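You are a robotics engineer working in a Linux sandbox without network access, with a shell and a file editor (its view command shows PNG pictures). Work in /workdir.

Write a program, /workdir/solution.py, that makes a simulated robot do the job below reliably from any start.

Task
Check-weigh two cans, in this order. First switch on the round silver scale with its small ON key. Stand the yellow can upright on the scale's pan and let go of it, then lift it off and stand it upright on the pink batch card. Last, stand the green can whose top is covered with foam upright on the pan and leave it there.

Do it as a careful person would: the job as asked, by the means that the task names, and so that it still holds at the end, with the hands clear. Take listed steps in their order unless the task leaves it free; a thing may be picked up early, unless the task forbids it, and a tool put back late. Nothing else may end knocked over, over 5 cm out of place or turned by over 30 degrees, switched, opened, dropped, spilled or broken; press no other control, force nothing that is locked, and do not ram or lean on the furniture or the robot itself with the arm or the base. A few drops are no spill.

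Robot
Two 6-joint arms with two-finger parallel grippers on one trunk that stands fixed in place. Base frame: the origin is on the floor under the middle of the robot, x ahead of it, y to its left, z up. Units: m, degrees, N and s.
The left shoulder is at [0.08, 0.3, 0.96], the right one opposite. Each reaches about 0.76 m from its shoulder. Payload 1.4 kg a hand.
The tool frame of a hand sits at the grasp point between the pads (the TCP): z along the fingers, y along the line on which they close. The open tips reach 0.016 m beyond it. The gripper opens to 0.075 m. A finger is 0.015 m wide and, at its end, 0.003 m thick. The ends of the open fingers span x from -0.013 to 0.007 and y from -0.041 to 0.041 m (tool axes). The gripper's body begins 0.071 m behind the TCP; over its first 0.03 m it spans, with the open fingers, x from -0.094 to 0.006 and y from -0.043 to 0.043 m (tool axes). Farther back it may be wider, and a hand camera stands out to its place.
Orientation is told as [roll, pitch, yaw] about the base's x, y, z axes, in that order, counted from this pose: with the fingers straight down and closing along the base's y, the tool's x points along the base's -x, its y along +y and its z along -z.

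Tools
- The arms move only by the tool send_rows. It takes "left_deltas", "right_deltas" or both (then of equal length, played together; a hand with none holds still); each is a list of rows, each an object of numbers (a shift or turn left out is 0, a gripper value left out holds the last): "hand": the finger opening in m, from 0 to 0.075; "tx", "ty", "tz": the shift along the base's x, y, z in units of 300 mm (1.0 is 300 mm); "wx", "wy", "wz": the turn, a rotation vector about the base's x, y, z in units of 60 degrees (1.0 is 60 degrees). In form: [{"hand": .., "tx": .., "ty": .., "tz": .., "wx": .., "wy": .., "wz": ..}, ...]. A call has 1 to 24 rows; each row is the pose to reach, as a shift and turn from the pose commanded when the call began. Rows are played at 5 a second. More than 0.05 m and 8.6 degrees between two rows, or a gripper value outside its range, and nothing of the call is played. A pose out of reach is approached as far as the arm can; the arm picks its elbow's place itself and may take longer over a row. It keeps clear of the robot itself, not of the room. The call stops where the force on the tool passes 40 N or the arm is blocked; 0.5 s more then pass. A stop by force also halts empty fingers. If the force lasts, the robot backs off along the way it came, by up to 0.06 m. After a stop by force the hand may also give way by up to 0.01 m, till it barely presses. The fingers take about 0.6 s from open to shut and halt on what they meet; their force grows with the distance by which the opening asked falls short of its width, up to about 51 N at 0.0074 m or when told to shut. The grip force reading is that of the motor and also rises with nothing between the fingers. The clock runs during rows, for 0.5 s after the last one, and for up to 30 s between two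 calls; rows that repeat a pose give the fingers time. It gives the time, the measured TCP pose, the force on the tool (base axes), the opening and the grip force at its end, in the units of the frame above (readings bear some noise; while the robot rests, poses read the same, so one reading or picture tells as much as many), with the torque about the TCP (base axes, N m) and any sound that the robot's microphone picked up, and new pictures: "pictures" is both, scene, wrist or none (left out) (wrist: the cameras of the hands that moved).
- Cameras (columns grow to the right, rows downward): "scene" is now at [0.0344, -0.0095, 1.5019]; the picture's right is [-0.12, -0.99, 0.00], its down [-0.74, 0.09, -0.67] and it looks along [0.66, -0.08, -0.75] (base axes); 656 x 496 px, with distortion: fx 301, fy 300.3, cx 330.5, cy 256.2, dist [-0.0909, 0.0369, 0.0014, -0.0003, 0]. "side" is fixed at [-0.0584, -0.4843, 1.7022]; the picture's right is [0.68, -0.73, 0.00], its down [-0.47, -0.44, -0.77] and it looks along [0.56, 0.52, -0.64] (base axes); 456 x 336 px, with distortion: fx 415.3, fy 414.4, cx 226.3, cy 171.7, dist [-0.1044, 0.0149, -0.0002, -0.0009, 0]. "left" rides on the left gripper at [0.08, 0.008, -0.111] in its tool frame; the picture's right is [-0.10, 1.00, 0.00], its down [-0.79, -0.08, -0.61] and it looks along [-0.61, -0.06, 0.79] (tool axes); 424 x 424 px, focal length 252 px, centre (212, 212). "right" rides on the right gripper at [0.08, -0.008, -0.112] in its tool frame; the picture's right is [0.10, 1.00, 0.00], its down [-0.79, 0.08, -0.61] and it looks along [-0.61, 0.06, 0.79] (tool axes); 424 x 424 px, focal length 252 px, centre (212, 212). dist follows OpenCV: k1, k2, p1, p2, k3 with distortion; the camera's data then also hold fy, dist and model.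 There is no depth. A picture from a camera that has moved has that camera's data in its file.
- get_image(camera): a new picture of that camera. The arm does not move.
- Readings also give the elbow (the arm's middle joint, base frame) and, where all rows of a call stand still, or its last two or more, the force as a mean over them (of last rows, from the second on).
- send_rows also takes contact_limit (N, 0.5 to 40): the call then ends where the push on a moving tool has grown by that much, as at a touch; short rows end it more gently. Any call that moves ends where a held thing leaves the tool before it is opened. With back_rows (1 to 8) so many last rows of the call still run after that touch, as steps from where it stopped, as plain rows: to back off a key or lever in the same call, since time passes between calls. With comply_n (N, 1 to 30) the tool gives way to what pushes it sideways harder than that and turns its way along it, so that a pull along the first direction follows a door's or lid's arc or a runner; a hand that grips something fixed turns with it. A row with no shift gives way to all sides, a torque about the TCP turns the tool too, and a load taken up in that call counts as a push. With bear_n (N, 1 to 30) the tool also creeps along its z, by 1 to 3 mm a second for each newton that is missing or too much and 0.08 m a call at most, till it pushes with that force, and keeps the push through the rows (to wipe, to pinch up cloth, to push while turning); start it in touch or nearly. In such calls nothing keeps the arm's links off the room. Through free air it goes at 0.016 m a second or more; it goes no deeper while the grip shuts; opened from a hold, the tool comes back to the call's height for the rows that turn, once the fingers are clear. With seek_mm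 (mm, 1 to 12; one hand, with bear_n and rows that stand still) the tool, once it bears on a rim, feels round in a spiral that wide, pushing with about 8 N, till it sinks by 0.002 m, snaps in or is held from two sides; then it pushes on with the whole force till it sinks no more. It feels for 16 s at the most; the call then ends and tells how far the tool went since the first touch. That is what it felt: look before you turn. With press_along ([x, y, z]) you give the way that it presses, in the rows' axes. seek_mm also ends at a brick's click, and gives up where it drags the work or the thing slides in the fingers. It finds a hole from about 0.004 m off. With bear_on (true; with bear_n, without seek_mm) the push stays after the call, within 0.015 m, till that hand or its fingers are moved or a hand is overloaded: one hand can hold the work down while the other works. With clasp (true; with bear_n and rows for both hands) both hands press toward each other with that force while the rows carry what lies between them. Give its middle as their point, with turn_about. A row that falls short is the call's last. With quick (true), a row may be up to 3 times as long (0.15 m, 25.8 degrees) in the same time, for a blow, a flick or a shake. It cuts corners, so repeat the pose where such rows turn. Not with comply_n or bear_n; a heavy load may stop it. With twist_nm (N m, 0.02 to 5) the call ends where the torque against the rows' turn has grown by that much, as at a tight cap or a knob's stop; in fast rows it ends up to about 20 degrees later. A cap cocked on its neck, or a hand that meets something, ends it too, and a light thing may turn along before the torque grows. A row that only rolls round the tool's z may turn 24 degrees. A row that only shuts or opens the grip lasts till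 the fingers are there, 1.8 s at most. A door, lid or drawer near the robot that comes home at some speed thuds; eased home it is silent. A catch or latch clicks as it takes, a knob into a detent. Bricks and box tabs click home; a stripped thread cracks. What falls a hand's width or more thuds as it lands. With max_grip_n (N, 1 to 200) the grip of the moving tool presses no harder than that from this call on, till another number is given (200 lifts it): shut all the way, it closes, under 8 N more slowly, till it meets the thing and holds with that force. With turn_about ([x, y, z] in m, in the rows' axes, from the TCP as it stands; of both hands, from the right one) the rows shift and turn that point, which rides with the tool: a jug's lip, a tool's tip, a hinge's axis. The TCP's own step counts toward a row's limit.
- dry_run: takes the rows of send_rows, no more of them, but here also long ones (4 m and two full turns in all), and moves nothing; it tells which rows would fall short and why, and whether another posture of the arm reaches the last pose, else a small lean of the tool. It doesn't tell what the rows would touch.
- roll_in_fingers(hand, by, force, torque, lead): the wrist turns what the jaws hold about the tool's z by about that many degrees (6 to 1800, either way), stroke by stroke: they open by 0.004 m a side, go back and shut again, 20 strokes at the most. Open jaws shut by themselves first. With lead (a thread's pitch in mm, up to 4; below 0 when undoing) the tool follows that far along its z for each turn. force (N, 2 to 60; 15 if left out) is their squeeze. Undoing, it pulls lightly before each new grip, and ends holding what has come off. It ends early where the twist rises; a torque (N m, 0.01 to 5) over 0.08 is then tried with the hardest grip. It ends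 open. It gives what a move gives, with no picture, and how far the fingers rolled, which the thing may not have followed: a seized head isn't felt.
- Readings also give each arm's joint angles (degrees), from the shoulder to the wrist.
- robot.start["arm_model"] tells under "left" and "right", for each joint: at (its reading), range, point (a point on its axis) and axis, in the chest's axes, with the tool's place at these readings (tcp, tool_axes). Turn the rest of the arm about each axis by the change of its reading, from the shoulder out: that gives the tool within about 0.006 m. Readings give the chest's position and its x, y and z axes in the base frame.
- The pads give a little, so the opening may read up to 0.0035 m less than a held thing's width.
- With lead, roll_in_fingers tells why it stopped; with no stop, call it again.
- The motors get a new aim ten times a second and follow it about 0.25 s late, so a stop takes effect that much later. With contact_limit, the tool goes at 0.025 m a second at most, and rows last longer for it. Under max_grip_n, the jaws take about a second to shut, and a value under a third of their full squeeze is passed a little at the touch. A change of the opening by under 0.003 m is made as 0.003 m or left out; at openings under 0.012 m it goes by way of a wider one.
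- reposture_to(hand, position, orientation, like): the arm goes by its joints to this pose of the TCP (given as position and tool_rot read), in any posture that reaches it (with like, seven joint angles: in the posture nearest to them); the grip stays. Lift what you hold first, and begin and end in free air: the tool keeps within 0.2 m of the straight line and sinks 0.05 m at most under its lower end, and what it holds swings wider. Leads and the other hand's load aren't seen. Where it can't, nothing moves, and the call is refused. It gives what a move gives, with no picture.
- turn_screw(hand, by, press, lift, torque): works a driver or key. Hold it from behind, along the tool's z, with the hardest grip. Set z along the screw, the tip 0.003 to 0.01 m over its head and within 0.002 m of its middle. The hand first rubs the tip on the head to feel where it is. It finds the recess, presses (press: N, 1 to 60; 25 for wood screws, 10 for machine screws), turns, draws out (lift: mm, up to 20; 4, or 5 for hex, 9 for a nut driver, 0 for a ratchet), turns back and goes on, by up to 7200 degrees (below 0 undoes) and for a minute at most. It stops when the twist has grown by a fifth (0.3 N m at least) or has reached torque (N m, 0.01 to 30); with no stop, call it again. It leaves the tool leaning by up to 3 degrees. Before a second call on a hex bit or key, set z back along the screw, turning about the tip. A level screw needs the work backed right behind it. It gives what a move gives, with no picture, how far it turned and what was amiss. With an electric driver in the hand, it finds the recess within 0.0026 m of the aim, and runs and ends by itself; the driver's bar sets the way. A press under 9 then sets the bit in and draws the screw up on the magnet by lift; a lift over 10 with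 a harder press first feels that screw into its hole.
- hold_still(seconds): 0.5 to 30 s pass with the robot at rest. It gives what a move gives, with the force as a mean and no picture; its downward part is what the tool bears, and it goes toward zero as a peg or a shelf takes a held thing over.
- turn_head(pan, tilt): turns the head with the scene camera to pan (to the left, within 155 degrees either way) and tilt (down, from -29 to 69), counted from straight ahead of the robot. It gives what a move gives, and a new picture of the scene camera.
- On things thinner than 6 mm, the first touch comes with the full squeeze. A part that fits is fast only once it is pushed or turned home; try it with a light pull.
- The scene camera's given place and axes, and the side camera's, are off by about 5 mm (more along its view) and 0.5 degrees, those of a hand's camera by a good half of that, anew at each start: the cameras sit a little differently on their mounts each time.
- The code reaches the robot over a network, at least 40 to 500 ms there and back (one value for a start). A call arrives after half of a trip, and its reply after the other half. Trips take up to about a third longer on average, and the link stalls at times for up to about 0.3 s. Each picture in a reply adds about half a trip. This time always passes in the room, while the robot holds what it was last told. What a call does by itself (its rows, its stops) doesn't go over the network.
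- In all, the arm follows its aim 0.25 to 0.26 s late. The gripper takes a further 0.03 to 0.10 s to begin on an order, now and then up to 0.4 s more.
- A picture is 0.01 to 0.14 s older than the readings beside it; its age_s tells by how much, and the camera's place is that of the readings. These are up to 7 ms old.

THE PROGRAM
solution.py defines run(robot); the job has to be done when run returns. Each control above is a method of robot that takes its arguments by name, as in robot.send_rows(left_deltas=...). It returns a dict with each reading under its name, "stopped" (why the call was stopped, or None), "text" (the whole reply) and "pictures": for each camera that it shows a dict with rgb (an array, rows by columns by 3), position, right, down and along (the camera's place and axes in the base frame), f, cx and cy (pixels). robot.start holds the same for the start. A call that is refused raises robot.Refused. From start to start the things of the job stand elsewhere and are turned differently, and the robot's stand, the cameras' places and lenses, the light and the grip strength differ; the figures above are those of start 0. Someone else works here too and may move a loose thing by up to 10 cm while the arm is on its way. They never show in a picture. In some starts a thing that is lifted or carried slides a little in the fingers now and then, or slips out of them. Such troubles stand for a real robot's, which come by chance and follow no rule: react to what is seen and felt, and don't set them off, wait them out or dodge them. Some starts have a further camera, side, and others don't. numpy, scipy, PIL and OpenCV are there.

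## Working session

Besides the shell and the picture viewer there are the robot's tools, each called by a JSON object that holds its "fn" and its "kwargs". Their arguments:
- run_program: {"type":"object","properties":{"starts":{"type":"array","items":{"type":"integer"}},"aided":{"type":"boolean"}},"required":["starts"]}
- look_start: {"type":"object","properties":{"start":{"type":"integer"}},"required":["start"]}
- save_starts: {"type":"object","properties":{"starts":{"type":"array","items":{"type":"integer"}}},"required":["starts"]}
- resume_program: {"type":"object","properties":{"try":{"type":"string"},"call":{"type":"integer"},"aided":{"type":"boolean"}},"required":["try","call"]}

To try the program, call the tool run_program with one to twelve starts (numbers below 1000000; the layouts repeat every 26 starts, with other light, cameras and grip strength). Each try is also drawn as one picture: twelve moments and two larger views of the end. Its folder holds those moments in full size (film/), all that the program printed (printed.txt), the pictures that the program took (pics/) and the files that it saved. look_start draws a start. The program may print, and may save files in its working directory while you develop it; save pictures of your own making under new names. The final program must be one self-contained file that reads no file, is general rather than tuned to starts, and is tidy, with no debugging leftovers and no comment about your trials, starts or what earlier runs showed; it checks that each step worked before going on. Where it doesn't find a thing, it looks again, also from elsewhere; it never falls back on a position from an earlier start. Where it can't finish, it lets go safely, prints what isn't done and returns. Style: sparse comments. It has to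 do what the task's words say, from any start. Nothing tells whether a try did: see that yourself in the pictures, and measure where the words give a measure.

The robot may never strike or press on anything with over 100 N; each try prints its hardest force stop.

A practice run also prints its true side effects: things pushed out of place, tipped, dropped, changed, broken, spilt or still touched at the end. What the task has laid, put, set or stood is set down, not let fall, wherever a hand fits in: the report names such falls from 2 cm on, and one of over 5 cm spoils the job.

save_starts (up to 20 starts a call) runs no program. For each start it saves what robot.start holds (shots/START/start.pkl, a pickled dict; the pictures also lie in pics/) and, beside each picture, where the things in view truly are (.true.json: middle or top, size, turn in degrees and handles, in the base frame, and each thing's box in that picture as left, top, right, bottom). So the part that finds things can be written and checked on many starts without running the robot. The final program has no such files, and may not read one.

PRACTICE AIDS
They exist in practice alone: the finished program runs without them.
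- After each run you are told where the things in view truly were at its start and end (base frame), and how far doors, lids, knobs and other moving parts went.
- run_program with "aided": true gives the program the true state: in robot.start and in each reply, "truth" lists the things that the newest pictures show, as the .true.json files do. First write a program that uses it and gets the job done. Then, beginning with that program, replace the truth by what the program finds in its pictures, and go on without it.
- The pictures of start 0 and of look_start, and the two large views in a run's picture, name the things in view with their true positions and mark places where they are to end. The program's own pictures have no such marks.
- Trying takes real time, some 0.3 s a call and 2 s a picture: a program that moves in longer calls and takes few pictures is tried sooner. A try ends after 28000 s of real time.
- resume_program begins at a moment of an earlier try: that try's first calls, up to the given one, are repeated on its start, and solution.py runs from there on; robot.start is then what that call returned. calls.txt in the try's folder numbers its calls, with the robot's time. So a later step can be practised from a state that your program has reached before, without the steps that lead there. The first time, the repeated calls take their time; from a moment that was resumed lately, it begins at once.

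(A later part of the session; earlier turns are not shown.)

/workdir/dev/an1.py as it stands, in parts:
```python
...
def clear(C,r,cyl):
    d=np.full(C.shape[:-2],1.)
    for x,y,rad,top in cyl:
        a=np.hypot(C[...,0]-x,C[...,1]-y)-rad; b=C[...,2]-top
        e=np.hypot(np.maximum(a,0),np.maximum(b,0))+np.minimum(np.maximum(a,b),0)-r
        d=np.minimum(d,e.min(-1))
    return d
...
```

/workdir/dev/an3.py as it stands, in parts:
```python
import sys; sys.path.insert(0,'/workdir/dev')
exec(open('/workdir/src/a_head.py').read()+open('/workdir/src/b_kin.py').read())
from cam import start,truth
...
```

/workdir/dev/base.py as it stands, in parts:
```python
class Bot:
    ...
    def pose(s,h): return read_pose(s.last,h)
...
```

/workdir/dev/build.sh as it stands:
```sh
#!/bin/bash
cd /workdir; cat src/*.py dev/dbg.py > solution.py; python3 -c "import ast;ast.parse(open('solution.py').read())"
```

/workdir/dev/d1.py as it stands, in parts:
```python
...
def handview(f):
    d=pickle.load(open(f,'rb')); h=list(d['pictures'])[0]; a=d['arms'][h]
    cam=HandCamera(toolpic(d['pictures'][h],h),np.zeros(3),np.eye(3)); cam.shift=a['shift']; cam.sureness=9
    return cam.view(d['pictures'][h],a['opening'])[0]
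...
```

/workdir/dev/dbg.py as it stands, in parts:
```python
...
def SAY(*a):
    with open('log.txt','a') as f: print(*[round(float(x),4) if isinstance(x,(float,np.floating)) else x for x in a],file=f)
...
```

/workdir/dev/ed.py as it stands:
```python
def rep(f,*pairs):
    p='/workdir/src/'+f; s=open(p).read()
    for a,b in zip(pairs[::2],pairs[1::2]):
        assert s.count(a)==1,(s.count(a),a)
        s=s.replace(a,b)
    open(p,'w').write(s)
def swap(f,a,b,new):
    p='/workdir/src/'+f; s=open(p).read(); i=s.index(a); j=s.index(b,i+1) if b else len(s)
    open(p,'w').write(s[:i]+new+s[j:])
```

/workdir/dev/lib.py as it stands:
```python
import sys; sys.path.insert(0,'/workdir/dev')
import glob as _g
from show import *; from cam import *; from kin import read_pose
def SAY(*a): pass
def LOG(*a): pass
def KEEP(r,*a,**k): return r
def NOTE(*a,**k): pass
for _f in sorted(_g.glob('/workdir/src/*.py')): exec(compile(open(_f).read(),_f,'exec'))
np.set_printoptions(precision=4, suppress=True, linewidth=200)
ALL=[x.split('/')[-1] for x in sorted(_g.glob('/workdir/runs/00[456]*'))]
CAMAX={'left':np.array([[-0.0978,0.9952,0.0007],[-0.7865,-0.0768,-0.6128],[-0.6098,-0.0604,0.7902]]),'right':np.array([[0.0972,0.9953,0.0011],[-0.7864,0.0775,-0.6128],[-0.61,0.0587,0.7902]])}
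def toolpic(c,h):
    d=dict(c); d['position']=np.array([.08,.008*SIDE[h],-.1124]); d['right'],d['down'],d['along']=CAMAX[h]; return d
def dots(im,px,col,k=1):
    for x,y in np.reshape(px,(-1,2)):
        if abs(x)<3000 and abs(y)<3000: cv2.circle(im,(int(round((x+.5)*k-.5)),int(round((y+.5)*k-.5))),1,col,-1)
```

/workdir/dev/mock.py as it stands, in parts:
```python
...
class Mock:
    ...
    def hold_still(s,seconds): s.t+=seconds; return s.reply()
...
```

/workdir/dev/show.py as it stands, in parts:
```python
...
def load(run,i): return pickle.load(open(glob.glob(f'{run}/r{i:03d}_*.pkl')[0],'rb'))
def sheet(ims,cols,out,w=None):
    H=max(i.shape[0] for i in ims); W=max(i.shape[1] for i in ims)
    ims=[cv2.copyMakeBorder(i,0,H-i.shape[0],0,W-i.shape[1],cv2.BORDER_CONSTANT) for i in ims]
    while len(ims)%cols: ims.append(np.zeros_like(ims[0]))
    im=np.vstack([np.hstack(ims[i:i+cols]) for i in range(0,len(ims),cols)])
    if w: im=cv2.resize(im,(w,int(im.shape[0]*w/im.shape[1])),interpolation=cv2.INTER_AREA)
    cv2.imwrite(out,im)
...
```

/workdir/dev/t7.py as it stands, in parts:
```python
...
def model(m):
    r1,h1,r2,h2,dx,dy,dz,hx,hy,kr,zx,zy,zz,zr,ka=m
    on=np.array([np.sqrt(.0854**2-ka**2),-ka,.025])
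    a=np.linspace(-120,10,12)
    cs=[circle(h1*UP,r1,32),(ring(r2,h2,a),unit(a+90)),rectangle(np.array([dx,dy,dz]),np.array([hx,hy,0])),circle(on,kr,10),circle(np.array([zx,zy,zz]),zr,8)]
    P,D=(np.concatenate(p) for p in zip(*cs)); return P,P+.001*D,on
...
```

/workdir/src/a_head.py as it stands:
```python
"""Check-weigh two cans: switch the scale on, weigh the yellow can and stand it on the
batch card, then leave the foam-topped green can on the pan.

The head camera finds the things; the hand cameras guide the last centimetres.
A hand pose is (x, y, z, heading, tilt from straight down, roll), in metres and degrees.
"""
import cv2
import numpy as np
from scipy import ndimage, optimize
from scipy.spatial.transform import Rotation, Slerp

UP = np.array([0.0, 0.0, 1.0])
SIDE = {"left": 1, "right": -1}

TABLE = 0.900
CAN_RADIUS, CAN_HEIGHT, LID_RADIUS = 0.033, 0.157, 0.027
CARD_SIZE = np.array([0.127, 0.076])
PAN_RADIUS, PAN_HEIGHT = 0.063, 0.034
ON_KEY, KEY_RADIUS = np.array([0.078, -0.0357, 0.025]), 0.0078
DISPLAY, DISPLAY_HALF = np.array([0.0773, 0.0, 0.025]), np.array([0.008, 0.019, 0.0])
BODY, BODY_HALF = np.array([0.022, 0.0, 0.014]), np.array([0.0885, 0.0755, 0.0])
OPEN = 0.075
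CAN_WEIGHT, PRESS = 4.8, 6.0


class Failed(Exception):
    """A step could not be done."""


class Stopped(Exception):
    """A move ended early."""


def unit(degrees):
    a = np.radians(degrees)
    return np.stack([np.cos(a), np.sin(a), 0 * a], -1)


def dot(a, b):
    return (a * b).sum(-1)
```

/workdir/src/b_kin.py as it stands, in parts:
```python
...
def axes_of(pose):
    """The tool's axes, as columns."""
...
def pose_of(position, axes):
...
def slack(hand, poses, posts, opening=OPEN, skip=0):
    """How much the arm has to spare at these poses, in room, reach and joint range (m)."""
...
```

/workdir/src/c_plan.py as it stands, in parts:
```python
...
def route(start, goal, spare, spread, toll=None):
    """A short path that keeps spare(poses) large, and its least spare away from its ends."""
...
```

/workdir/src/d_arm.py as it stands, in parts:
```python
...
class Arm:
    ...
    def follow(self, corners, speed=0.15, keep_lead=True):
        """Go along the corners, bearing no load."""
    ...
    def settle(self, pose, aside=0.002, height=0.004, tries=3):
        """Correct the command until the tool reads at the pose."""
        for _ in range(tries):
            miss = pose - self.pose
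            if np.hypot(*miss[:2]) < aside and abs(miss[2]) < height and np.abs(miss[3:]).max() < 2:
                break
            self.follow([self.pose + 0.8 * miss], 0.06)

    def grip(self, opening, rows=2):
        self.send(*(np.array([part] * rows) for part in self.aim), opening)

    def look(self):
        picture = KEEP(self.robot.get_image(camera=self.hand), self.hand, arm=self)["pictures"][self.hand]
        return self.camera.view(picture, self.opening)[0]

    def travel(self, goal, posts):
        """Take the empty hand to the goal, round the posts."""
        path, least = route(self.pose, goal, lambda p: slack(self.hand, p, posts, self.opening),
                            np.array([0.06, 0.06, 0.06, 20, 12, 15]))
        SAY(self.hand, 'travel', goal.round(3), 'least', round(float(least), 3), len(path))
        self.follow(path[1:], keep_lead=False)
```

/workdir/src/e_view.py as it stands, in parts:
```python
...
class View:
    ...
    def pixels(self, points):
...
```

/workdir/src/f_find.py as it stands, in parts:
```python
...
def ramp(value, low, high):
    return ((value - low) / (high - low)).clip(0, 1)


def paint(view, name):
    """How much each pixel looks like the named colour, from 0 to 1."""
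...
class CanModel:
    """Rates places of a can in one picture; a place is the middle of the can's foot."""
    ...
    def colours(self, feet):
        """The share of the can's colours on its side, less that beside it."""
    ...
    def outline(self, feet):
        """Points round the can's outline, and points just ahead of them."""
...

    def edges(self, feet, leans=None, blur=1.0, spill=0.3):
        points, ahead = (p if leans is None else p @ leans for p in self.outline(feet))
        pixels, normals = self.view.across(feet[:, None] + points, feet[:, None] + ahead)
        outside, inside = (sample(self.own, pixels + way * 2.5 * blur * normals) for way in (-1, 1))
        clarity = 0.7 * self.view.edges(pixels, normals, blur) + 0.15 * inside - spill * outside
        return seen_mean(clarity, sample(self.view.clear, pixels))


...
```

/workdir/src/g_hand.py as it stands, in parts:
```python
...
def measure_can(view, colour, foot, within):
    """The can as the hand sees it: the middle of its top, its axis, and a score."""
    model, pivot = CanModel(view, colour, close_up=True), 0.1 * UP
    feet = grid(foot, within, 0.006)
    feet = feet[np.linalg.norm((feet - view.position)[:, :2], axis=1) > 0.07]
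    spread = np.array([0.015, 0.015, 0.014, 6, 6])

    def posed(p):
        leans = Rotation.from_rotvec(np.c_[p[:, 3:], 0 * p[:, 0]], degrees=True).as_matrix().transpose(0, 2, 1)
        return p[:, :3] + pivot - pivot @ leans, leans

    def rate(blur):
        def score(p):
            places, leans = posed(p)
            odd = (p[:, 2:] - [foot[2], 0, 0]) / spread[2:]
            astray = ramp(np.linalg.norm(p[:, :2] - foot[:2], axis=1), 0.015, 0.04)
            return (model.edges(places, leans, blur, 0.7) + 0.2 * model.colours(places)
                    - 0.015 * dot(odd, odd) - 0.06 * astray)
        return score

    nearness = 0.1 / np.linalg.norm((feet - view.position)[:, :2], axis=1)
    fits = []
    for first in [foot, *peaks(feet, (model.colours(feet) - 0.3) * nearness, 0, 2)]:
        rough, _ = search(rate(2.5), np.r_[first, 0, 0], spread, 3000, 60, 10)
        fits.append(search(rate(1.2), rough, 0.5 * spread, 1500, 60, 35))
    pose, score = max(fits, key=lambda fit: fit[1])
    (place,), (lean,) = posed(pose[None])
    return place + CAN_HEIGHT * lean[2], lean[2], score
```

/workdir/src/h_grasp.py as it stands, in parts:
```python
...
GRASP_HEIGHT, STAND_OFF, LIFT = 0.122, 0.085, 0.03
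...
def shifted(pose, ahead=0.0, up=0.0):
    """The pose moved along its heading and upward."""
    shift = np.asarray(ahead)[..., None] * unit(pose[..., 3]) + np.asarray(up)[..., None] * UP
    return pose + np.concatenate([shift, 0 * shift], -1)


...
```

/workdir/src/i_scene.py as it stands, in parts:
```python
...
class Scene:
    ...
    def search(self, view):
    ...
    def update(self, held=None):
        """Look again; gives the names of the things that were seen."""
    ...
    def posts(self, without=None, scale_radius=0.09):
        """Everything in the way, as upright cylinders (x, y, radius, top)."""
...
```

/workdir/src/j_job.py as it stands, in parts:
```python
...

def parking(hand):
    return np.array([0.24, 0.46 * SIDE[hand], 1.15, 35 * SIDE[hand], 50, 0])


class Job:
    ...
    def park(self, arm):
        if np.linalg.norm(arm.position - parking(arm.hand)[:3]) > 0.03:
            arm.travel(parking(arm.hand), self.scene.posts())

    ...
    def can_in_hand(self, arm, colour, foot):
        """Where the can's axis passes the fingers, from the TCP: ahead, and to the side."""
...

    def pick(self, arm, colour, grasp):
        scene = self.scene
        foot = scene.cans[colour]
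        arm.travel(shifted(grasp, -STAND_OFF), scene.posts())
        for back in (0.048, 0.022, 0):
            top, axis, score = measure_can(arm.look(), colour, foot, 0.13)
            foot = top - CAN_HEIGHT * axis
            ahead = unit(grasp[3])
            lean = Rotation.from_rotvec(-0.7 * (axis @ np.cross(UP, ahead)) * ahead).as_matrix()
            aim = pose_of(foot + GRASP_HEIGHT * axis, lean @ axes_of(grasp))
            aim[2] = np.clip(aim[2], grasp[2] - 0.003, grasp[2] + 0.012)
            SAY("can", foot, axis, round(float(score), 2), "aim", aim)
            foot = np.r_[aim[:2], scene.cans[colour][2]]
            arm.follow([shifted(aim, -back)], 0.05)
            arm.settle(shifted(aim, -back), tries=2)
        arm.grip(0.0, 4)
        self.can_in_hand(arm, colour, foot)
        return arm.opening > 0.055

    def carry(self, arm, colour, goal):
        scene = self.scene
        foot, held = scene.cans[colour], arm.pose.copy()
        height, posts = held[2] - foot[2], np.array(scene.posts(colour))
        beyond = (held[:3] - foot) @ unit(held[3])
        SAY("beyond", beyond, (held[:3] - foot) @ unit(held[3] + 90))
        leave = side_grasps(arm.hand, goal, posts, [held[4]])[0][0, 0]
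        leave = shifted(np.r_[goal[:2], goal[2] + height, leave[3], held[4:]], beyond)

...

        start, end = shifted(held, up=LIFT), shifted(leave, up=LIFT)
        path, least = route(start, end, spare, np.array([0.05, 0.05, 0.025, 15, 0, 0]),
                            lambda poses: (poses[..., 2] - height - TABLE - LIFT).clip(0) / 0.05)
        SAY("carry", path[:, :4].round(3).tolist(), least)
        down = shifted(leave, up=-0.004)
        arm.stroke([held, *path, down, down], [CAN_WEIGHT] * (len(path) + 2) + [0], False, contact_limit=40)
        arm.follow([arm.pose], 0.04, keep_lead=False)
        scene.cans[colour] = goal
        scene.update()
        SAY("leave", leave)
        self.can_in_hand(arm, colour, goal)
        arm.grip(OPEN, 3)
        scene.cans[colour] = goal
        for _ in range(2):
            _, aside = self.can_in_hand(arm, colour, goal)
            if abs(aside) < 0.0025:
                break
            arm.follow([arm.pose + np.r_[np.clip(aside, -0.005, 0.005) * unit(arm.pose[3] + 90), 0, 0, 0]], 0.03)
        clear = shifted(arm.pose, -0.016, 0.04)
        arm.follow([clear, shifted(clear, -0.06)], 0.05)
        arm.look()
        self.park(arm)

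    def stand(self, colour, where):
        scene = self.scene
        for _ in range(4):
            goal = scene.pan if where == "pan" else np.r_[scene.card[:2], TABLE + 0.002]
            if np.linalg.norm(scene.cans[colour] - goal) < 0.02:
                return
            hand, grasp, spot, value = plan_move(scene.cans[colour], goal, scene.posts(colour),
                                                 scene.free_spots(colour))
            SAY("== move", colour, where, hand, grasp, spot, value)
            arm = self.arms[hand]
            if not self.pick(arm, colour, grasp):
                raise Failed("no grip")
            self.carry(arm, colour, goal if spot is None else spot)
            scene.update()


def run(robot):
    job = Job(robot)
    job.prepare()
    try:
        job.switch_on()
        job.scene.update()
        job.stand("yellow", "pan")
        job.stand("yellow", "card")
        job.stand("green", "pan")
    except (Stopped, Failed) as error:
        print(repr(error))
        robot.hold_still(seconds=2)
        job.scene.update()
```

View /workdir/runs/016_start2/film.png

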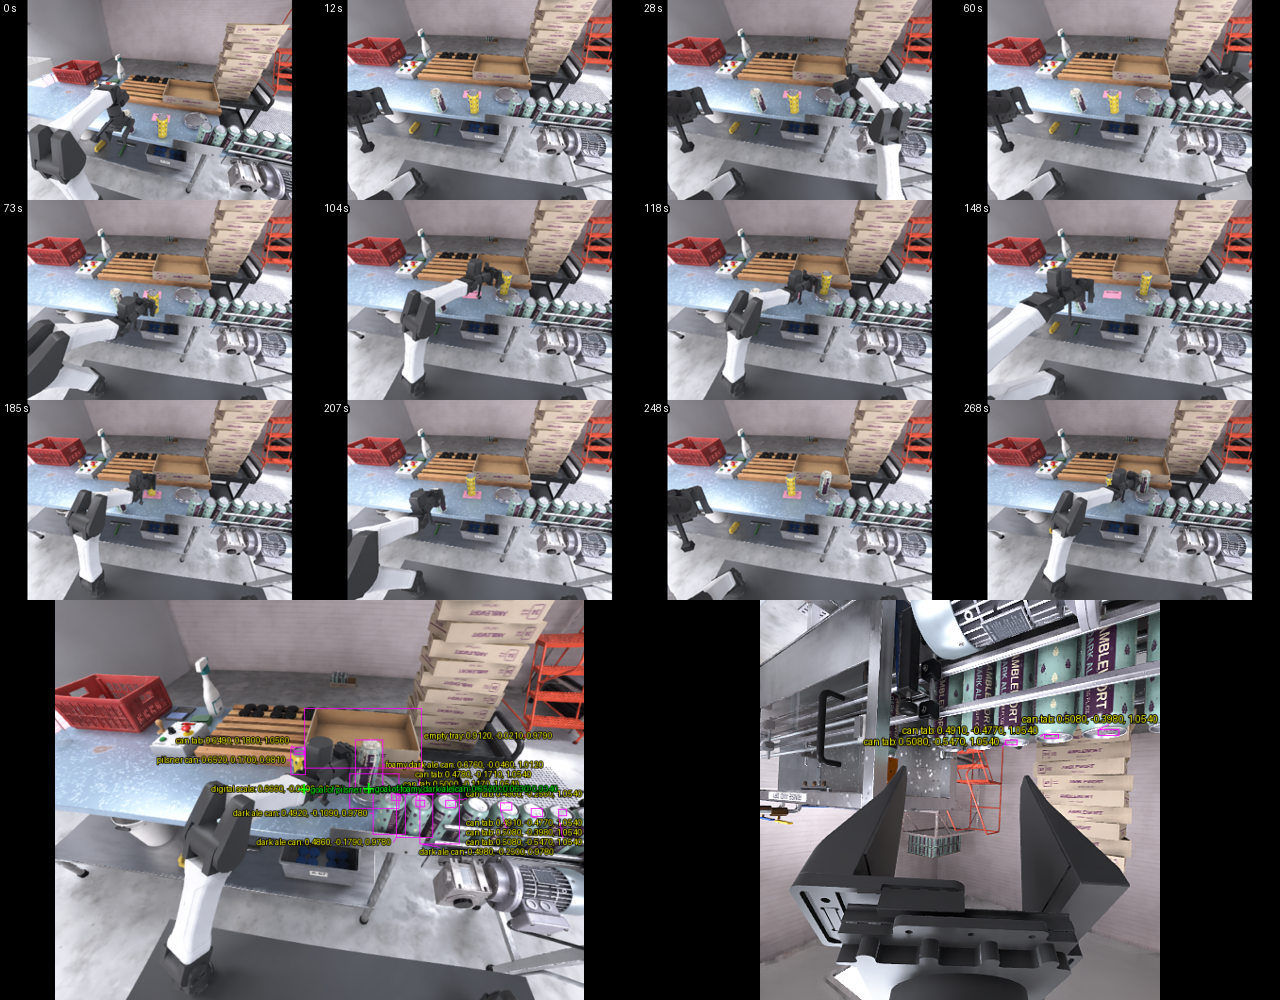

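```bash
cd /workdir/dev; cat > v5.py <<'EOF'
from d1 import *
r='/workdir/runs/'+sys.argv[1]; col=sys.argv[2]; ims=[]; ms=[]
for i in map(int,sys.argv[3:]):
    f=glob.glob(r+'/r%03d_*'%i)[0]; v=handview(f); d=pickle.load(open(f,'rb'))
    m=CanModel(v,col,True)
    ims.append(pic(d)['rgb'][:300,:,::-1].copy()); ms.append(np.dstack([paint(v,'purple'),m.maps[...,0],paint(v,'foam')])[:300]*255)
sheet(ims+[m.astype(np.uint8) for m in ms],len(ims),'/workdir/pics/v5.png',1400)
EOF
python3 v5.py 016_start2 green 39 41 48 49
```

```text
(no output)
```

View /workdir/pics/v5.png

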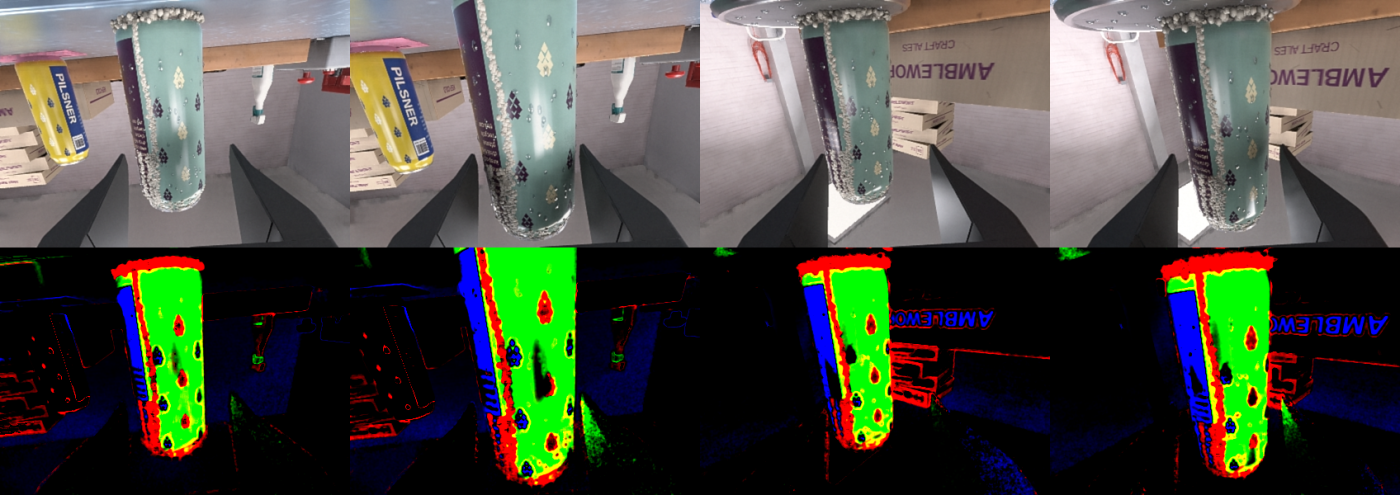

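```bash
cd /workdir/dev; cat > v6.py <<'EOF'
from d1 import *
def cases(run):
    """(file, colour, prior foot, logged foot, score)"""
    out=[]; col=None; last=None
    for l in open(run+'/log.txt'):
        if l.startswith('== move'):
            col=l.split()[2]; g=np.array(re.search(r'\[(.*?)\]',l).group(1).split(),float); foot=g[:3]-GRASP_HEIGHT*UP
        m=re.match(r'   pic (\d+)',l)
        if m: last=glob.glob(run+'/r%03d_*'%int(m.group(1)))[0]
        if l.startswith('can ['):
            v=[np.array(x.split(),float) for x in re.findall(r'\[(.*?)\]',l)]
            out.append((last,col,foot.copy(),v[0],v[1],float(l.split(']')[2].split()[0])))
            foot=np.r_[v[2][:2],foot[2]]
    return out
def overlay(v,col,foot,axis,k=1):
    m=CanModel(v,col,True); im=np.ascontiguousarray(v.rgb.astype(np.uint8)[:300,:,::-1])
    lean=Rotation.from_rotvec(np.cross(UP,axis)).as_matrix().T
    pts=m.outline(foot[None])[0]@lean+foot
    dots(im,v.pixels(pts),(0,0,255))
    own=(np.dstack([m.own]*3)*255*(0.5+0.5*v.clear[...,None])).astype(np.uint8)[:300].copy(); dots(own,v.pixels(pts),(0,0,255))
    return im,own
if __name__=='__main__':
    C=[c for c in cases('/workdir/runs/'+sys.argv[1]) if c[1]==sys.argv[2]]
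    C=[C[int(i)] for i in sys.argv[3:]]
    a,b=zip(*[overlay(handview(f),col,foot,axis) for f,col,_,foot,axis,s in C])
    sheet(list(a)+list(b),len(a),'/workdir/pics/v5.png',1500)
EOF
python3 v6.py 016_start2 green 0 2 3 4
```

```text
(no output)
```

View /workdir/pics/v5.png

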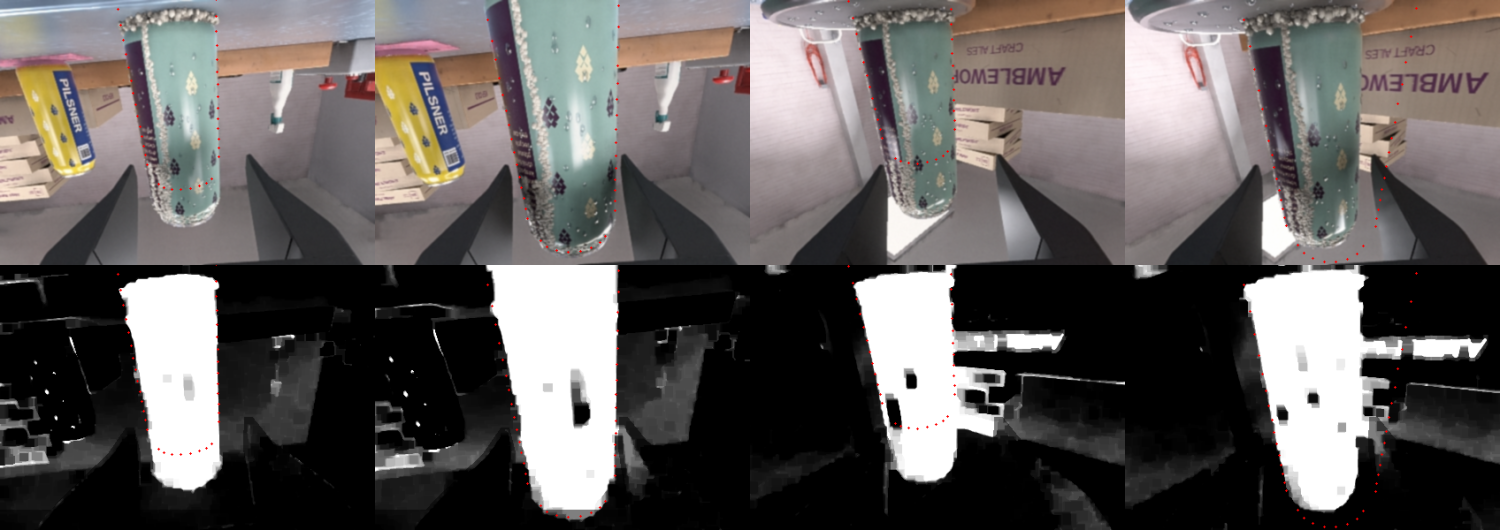

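```bash
cd /workdir/dev; cat > /tmp/edit.py <<'EOF'
import sys; sys.path.insert(0,'/workdir/dev')
from ed import *
rep('f_find.py','def edges(self, feet, leans=None, blur=1.0, spill=0.3):','def edges(self, feet, leans=None, blur=1.0, fill=0.15, spill=0.3):',
 '+ 0.15 * inside - spill * outside','+ fill * inside - spill * outside')
rep('g_hand.py','spread = np.array([0.015, 0.015, 0.014, 6, 6])','spread = np.array([0.02, 0.02, 0.03, 7, 7])',
 'model.edges(places, leans, blur, 0.7) + 0.2 * model.colours(places)','model.edges(places, leans, blur, 0.4, 0.5) + 0.2 * model.colours(places)',
 '- 0.015 * dot(odd, odd) - 0.06 * astray','- 0.02 * dot(odd, odd) - 0.06 * astray',
 'ramp(np.linalg.norm(p[:, :2] - foot[:2], axis=1), 0.015, 0.04)','ramp(np.linalg.norm(p[:, :2] - foot[:2], axis=1), 0.02, 0.05)',
 'spread, 3000, 60, 10)','spread, 4000, 80, 20)','rough, 0.5 * spread, 1500, 60, 35)','rough, 0.35 * spread, 1500, 60, 35)')
EOF
python3 /tmp/edit.py; cat > t11.py <<'EOF'
from v6 import *
from multiprocessing import Pool
import time
def seq(C):
    out=[]; foot=C[0][2]
    for f,col,_,f0,a0,s0 in C:
        v=handview(f); t=time.time(); top,axis,s=measure_can(v,col,foot,0.13); ft=top-CAN_HEIGHT*axis
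        foot=ft+GRASP_HEIGHT*(axis-UP)
        out.append((f,col,ft,axis,s,ft+GRASP_HEIGHT*axis,f0+GRASP_HEIGHT*a0,s0,time.time()-t,overlay(v,col,ft,axis)[0]))
    return out
if __name__=='__main__':
    S=[]
    for p in sys.argv[1:]:
      for r in sorted(glob.glob('/workdir/runs/'+p+'*')):
        C=cases(r); S+=[C[i:i+3] for i in range(0,len(C),3)]
    with Pool(8) as P: R=P.map(seq,S)
    ims=[]
    for o in R:
        g=np.array([x[5] for x in o])*1000; g0=np.array([x[6] for x in o])*1000
        print(o[0][0].split('/')[-2],o[0][0].split('/')[-1][:4],o[0][1][0],'s',[round(float(x[4]),2) for x in o],'z %.0f'%((o[-1][5][2]-GRASP_HEIGHT)*1000),'d',' '.join(str(x.round().astype(int).tolist()) for x in (g[:-1]-g[-1])),'old-new',(g0-g)[-1].round().astype(int).tolist(),'lean',[round(float(np.degrees(np.arccos(x[3][2]))),1) for x in o])
        if o[0][1]=='green': ims+=[x[-1][:,80:344] for x in o]
    print(np.mean([x[8] for o in R for x in o]))
    sheet(ims,9,'/workdir/pics/v5.png',1900)
EOF
nproc; OMP_NUM_THREADS=1 python3 t11.py 009 010 016
```

```text
2
009_start0 r009 y s [1.11, 1.05, 1.0] z 905 d [0, 5, 1] [3, 1, 1] old-new [-1, -1, -1] lean [0.6, 0.9, 1.1]
009_start0 r022 y s [1.09, 1.05, 1.0] z 931 d [3, 0, -1] [0, 0, 0] old-new [-1, 0, 0] lean [2.3, 0.9, 1.7]
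009_start0 r034 g s [0.81, 0.76, 0.77] z 915 d [-6, 3, -1] [4, 4, 4] old-new [-2, -2, -2] lean [4.1, 1.0, 4.2]
010_start1 r010 y s [1.07, 1.03, 1.0] z 907 d [1, 2, 2] [0, 0, 0] old-new [0, 0, 0] lean [2.6, 3.0, 2.7]
010_start1 r022 y s [1.07, 1.05, 1.02] z 939 d [1, 1, 2] [0, 0, 0] old-new [0, 0, 0] lean [3.4, 2.8, 2.8]
010_start1 r035 g s [0.83, 0.78, 0.78] z 893 d [4, -5, 4] [0, -2, 0] old-new [0, 0, 0] lean [3.4, 2.0, 2.3]
010_start2 r009 y s [0.97, 1.01, 0.97] z 941 d [-1, -1, 1] [-2, 1, -2] old-new [-4, 2, -8] lean [4.9, 5.9, 3.6]
010_start3 r009 y s [1.01, 0.96, 0.91] z 911 d [4, 0, 4] [1, -1, 1] old-new [0, 0, 0] lean [3.5, 2.8, 3.3]
010_start3 r021 y s [1.04, 1.01, 1.01] z 943 d [1, 0, 1] [0, 0, 0] old-new [-1, 2, -1] lean [4.1, 4.0, 4.0]
010_start3 r034 g s [0.84, 0.85, 0.87] z 909 d [0, 0, 1] [-1, -1, 0] old-new [-1, 0, 0] lean [4.2, 4.1, 3.7]
010_start4 r009 y s [0.97, 1.1, 1.05] z 900 d [13, 7, -15] [6, 3, -1] old-new [0, 0, 0] lean [2.0, 1.8, 2.2]
010_start4 r022 y s [1.1, 1.08, 1.08] z 935 d [3, -2, 3] [7, -7, 4] old-new [0, 0, 0] lean [1.2, 0.7, 1.5]
010_start4 r035 g s [0.81, 0.87, 0.85] z 897 d [3, -2, -1] [2, -2, 0] old-new [-1, 0, -1] lean [3.0, 2.5, 2.2]
010_start5 r009 y s [0.9, 0.98, 0.96] z 921 d [-3, -1, -2] [7, -1, 2] old-new [-3, -1, -2] lean [5.4, 5.2, 5.4]
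010_start6 r009 y s [1.01, 0.97, 0.91] z 917 d [0, 2, 0] [-2, 1, -1] old-new [-1, -1, -2] lean [5.4, 5.6, 5.3]
016_start2 r012 y s [0.96, 1.01, 0.98] z 936 d [-1, 0, 6] [-2, 1, 3] old-new [-2, 1, -13] lean [6.0, 5.3, 4.0]
016_start2 r021 y s [0.92, 0.96, 0.96] z 974 d [-1, 0, 5] [0, 0, 3] old-new [1, 0, -8] lean [7.4, 8.1, 7.3]
016_start2 r030 y s [0.95, 0.91, 0.93] z 973 d [2, -3, 5] [-1, 1, 2] old-new [0, 0, -17] lean [6.3, 7.9, 6.8]
016_start2 r039 g s [0.79, 0.78, 0.78] z 936 d [-7, -2, 0] [-6, -1, -2] old-new [-4, -2, -6] lean [7.0, 7.2, 5.4]
016_start2 r048 g s [0.71, 0.77, 0.78] z 979 d [-6, 1, -6] [-5, 0, -8] old-new [-27, 42, -41] lean [9.5, 8.7, 5.7]
016_start5 r009 y s [0.89, 0.86, 0.84] z 928 d [-21, -3, -12] [-23, -4, -15] old-new [-26, -3, -16] lean [4.1, 4.5, 4.1]
016_start5 r018 y s [0.82, 0.75, 0.77] z 956 d [-21, 28, -23] [-18, 22, -16] old-new [-17, 24, -15] lean [5.6, 6.7, 5.5]
016_start5 r028 g s [0.85, 0.89, 0.89] z 911 d [4, 1, 3] [1, 1, 0] old-new [0, 0, 0] lean [0.9, 1.8, 2.5]
016_start5 r037 g s [0.76, 0.76, 0.81] z 907 d [3, -3, 3] [7, -4, 7] old-new [0, 0, 0] lean [5.4, 6.0, 5.3]
016_start6 r009 y s [1.01, 0.97, 0.91] z 917 d [-1, 3, 0] [-2, 1, -1] old-new [-2, -2, -3] lean [5.6, 5.5, 5.4]
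016_start6 r019 y s [0.9, 0.97, 0.93] z 960 d [-3, 1, -7] [-1, 4, -7] old-new [-8, 11, -14] lean [6.4, 4.8, 1.1]
016_start6 r028 g s [0.84, 0.75, 0.74] z 903 d [-1, -6, 6] [0, -4, 4] old-new [-1, 0, 0] lean [0.8, 0.7, 1.4]
1.8877845605214436
```

View /workdir/pics/v5.png

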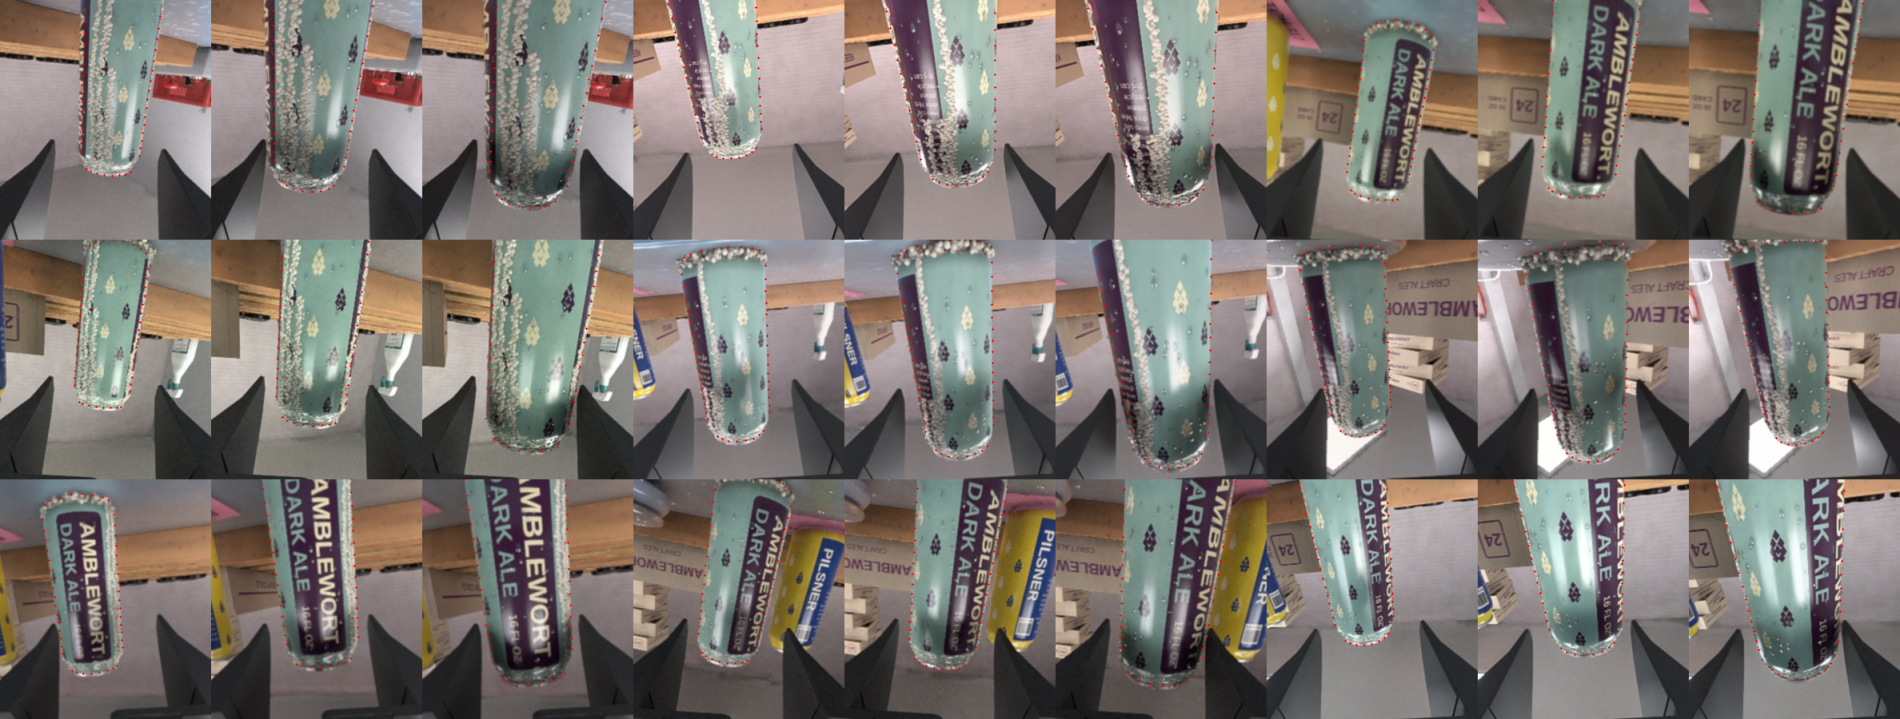

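```bash
cd /workdir/dev; cat > v7.py <<'EOF'
from t11 import *
ims=[];ms=[]
for r,k in [('016_start5',0),('016_start5',3),('016_start6',3)]:
    C=cases('/workdir/runs/'+r)[k:k+3]
    for x in seq(C)[1:]:
        a,b=overlay(handview(x[0]),x[1],x[2],x[3]); ims.append(a[:,60:364]); ms.append(b[:,60:364])
sheet(ims+ms,6,'/workdir/pics/v5.png',1700)
EOF
python3 v7.py
```

```text
(no output)
```

View /workdir/pics/v5.png

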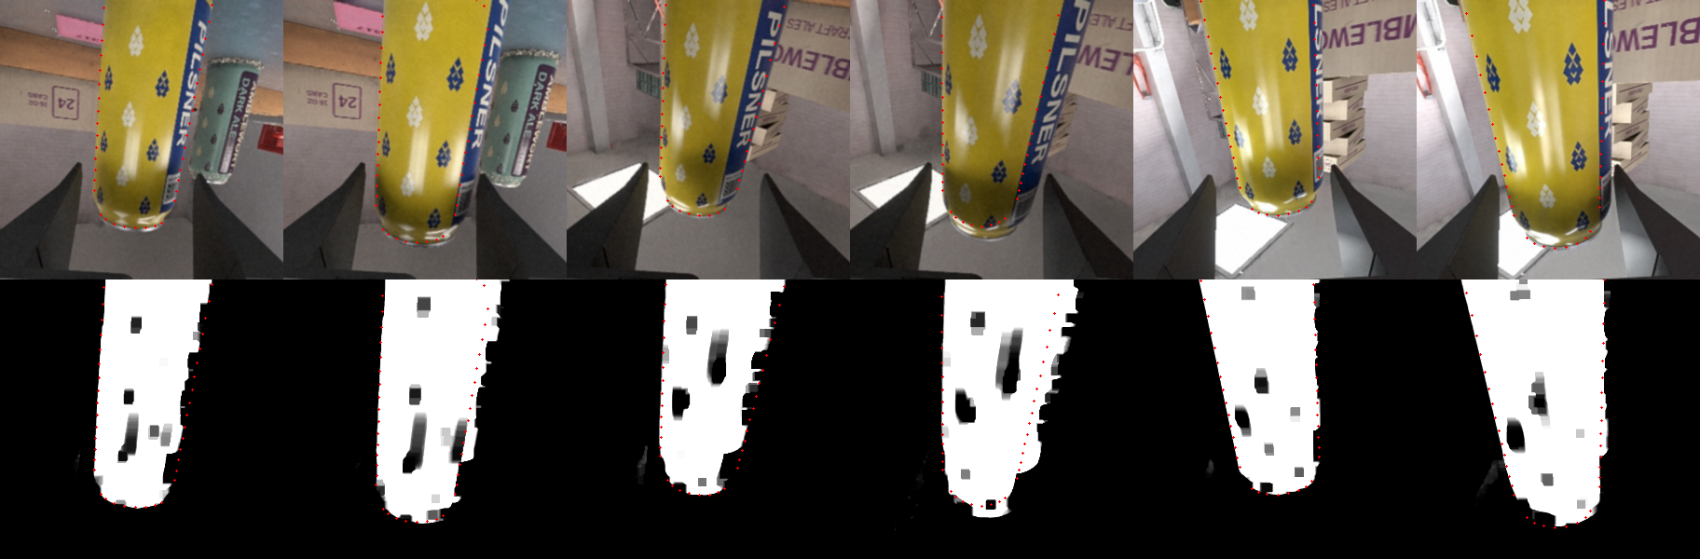

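```bash
cd /workdir/dev; cat > /tmp/edit.py <<'EOF'
import sys; sys.path.insert(0,'/workdir/dev')
from ed import *
rep('g_hand.py','blur, 0.4, 0.5)','blur, 0.25, 0.75)','axis=1), 0.02, 0.05)','axis=1), 0.012, 0.04)')
EOF
python3 /tmp/edit.py; sed -i 's/Pool(8)/Pool(2)/' t11.py; OMP_NUM_THREADS=1 python3 t11.py 009 010 016
```

```text
009_start0 r009 y s [0.96, 0.9, 0.86] z 903 d [1, 7, 2] [4, 3, 3] old-new [0, 0, 0] lean [0.6, 0.8, 0.9]
009_start0 r022 y s [0.94, 0.9, 0.86] z 931 d [3, 0, -1] [1, 0, 0] old-new [0, 0, 0] lean [2.1, 0.8, 1.4]
009_start0 r034 g s [0.63, 0.56, 0.6] z 912 d [-3, 5, 1] [-4, -5, -5] old-new [0, 0, 0] lean [3.4, 5.3, 0.7]
010_start1 r010 y s [0.92, 0.89, 0.86] z 907 d [2, 2, 2] [1, 0, 0] old-new [0, 0, 0] lean [2.6, 3.0, 2.7]
010_start1 r022 y s [0.92, 0.9, 0.88] z 939 d [0, 1, 2] [0, 0, 0] old-new [0, 0, 0] lean [3.5, 2.8, 2.8]
010_start1 r035 g s [0.7, 0.64, 0.64] z 893 d [3, -5, 3] [0, -2, -1] old-new [0, 0, 0] lean [3.4, 2.3, 2.3]
010_start2 r009 y s [0.82, 0.87, 0.84] z 941 d [1, -3, 1] [0, -1, -2] old-new [-2, 1, -8] lean [5.2, 5.0, 5.4]
010_start3 r009 y s [0.87, 0.83, 0.8] z 911 d [4, 0, 4] [1, -1, 1] old-new [0, 0, 0] lean [3.4, 2.8, 3.3]
010_start3 r021 y s [0.89, 0.86, 0.87] z 943 d [1, 0, 1] [0, -1, 0] old-new [-1, 2, -1] lean [4.1, 4.0, 4.0]
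010_start3 r034 g s [0.69, 0.7, 0.73] z 909 d [1, 0, 1] [0, -1, 0] old-new [0, 0, 0] lean [4.1, 4.1, 3.8]
010_start4 r009 y s [0.78, 0.96, 0.9] z 900 d [-1, -4, -6] [6, 3, -1] old-new [0, 0, 0] lean [2.3, 1.8, 2.2]
010_start4 r022 y s [0.93, 0.94, 0.94] z 935 d [3, -1, 3] [2, -4, 2] old-new [0, 0, 0] lean [1.3, 1.3, 1.4]
010_start4 r035 g s [0.64, 0.7, 0.7] z 897 d [-3, -3, -3] [3, -2, 0] old-new [-1, 0, 0] lean [2.2, 1.9, 1.9]
010_start5 r009 y s [0.77, 0.81, 0.83] z 921 d [-8, -4, -7] [8, -1, 2] old-new [-1, -1, -2] lean [5.4, 5.2, 4.6]
010_start6 r009 y s [0.87, 0.84, 0.78] z 917 d [0, 2, 0] [-2, 1, -2] old-new [-1, -1, -2] lean [5.4, 5.6, 5.3]
016_start2 r012 y s [0.81, 0.88, 0.85] z 937 d [1, -1, 6] [0, 0, 3] old-new [0, 0, -13] lean [4.6, 5.3, 4.3]
016_start2 r021 y s [0.77, 0.83, 0.83] z 974 d [-1, 0, 5] [0, 0, 3] old-new [1, 0, -8] lean [7.4, 8.1, 7.2]
016_start2 r030 y s [0.79, 0.79, 0.81] z 973 d [2, -3, 5] [-1, 1, 2] old-new [0, 0, -17] lean [6.1, 7.8, 7.0]
016_start2 r039 g s [0.61, 0.63, 0.63] z 931 d [-4, 0, 5] [-3, 0, 3] old-new [-1, 0, -2] lean [7.2, 7.2, 5.3]
016_start2 r048 g s [0.49, 0.58, 0.58] z 973 d [-4, -1, 0] [-3, -3, -2] old-new [-25, 40, -35] lean [9.5, 8.6, 8.5]
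016_start5 r009 y s [0.78, 0.76, 0.73] z 913 d [2, 0, 3] [1, 0, 0] old-new [-2, 0, -1] lean [5.0, 4.3, 4.4]
016_start5 r018 y s [0.72, 0.66, 0.68] z 940 d [-4, 3, -6] [-1, -4, 4] old-new [0, 0, 2] lean [5.7, 7.2, 4.6]
016_start5 r028 g s [0.66, 0.73, 0.74] z 911 d [3, 1, 3] [2, 0, 3] old-new [0, 0, 0] lean [1.5, 1.1, 1.9]
016_start5 r037 g s [0.58, 0.6, 0.66] z 907 d [2, -3, 3] [6, -4, 7] old-new [0, 0, 0] lean [6.2, 5.9, 5.4]
016_start6 r009 y s [0.87, 0.84, 0.77] z 915 d [-1, 3, 1] [-1, 2, 0] old-new [-1, -1, -2] lean [5.5, 5.5, 5.6]
016_start6 r019 y s [0.78, 0.84, 0.8] z 953 d [-4, 1, -5] [3, -3, 0] old-new [-4, 4, -8] lean [2.0, 5.0, 3.0]
016_start6 r028 g s [0.67, 0.6, 0.61] z 903 d [-1, -5, 6] [0, -4, 4] old-new [0, 0, 0] lean [1.1, 1.1, 1.6]
0.436819824171655
```

```bash
cd /workdir/dev; cat > /tmp/edit.py <<'EOF'
import sys; sys.path.insert(0,'/workdir/dev')
from ed import *
swap('j_job.py','    def pick(','    def carry(','''    def pick(self, arm, colour, grasp):
        """Close the fingers on the can; False if it isn't there or isn't caught."""
        foot = expected = self.scene.cans[colour]
        arm.travel(shifted(grasp, -STAND_OFF, 0.02), self.scene.posts())
        for back, tolerance in [(0.052, 0.045), (0.024, 0.02), (0, 0.02)]:
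            top, axis, score = measure_can(arm.look(), colour, expected, 0.13)
            point = top - (CAN_HEIGHT - GRASP_HEIGHT) * axis
            SAY("can", top - CAN_HEIGHT * axis, axis, round(float(score), 2), "aim", point)
            if score < HAND_SCORE[colour] or np.linalg.norm((point - expected)[:2]) > tolerance:
                SAY("! can not there", score, point - expected)
                return False
            ahead = unit(grasp[3])
            lean = Rotation.from_rotvec(-0.7 * (axis @ np.cross(UP, ahead)) * ahead).as_matrix()
            aim = pose_of(point, lean @ axes_of(grasp))
            aim[2] = max(aim[2], foot[2] + GRASP_HEIGHT - 0.003)
            expected = point - GRASP_HEIGHT * UP
            arm.follow([shifted(aim, -back)], 0.05)
            arm.settle(shifted(aim, -back), tries=2)
        arm.grip(0.0, 4)
        self.can_in_hand(arm, colour, expected)
        return arm.opening > 0.055

''')
rep('j_job.py','''        scene.cans[colour] = goal
        scene.update()
        SAY("leave", leave)
''','''        SAY("HOP", repr(dict(hand=arm.hand, held=held.tolist(), foot=foot.tolist(), leave=leave.tolist(), got=arm.pose.tolist(), goal=goal.tolist())))
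        place = np.r_[arm.position[:2], arm.position[2] - GRASP_HEIGHT]
''','self.can_in_hand(arm, colour, goal)\n        arm.grip','self.can_in_hand(arm, colour, place)\n        arm.grip',
'= self.can_in_hand(arm, colour, goal)','= self.can_in_hand(arm, colour, place)',
'''                raise Failed("no grip")
            self.carry(arm, colour, goal if spot is None else spot)
''','''                arm.grip(OPEN, 3)
                arm.follow([shifted(arm.pose, -0.06, 0.01)], 0.05)
                self.park(arm)
            else:
                self.carry(arm, colour, goal if spot is None else spot)
''','''        robot.hold_still(seconds=2)
        job.scene.update()
''','''        SAY("!", repr(error))
        for arm in job.arms.values():
            arm.look()
        job.scene.update()
''','def parking(','''HAND_SCORE = {"yellow": 0.5, "green": 0.4}


def parking(''','< 0.02:\n                return','< 0.025:\n                return')
rep('d_arm.py','''        path, least = route(self.pose, goal, lambda p: slack(self.hand, p, posts, self.opening),''','''        posts = posts + np.array([0, 0, 0, DROOP])
        path, least = route(self.pose, goal, lambda p: slack(self.hand, p, posts, self.opening),''')
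rep('a_head.py','OPEN = 0.075\n','OPEN = 0.075\nDROOP = 0.02  # a stretched arm hangs lower than it reads\n')
EOF
python3 /tmp/edit.py; ./build.sh; python3 mock.py 0 2>&1 | tail -3
```

```text
0 ok 250 139 cpu 21.2
```

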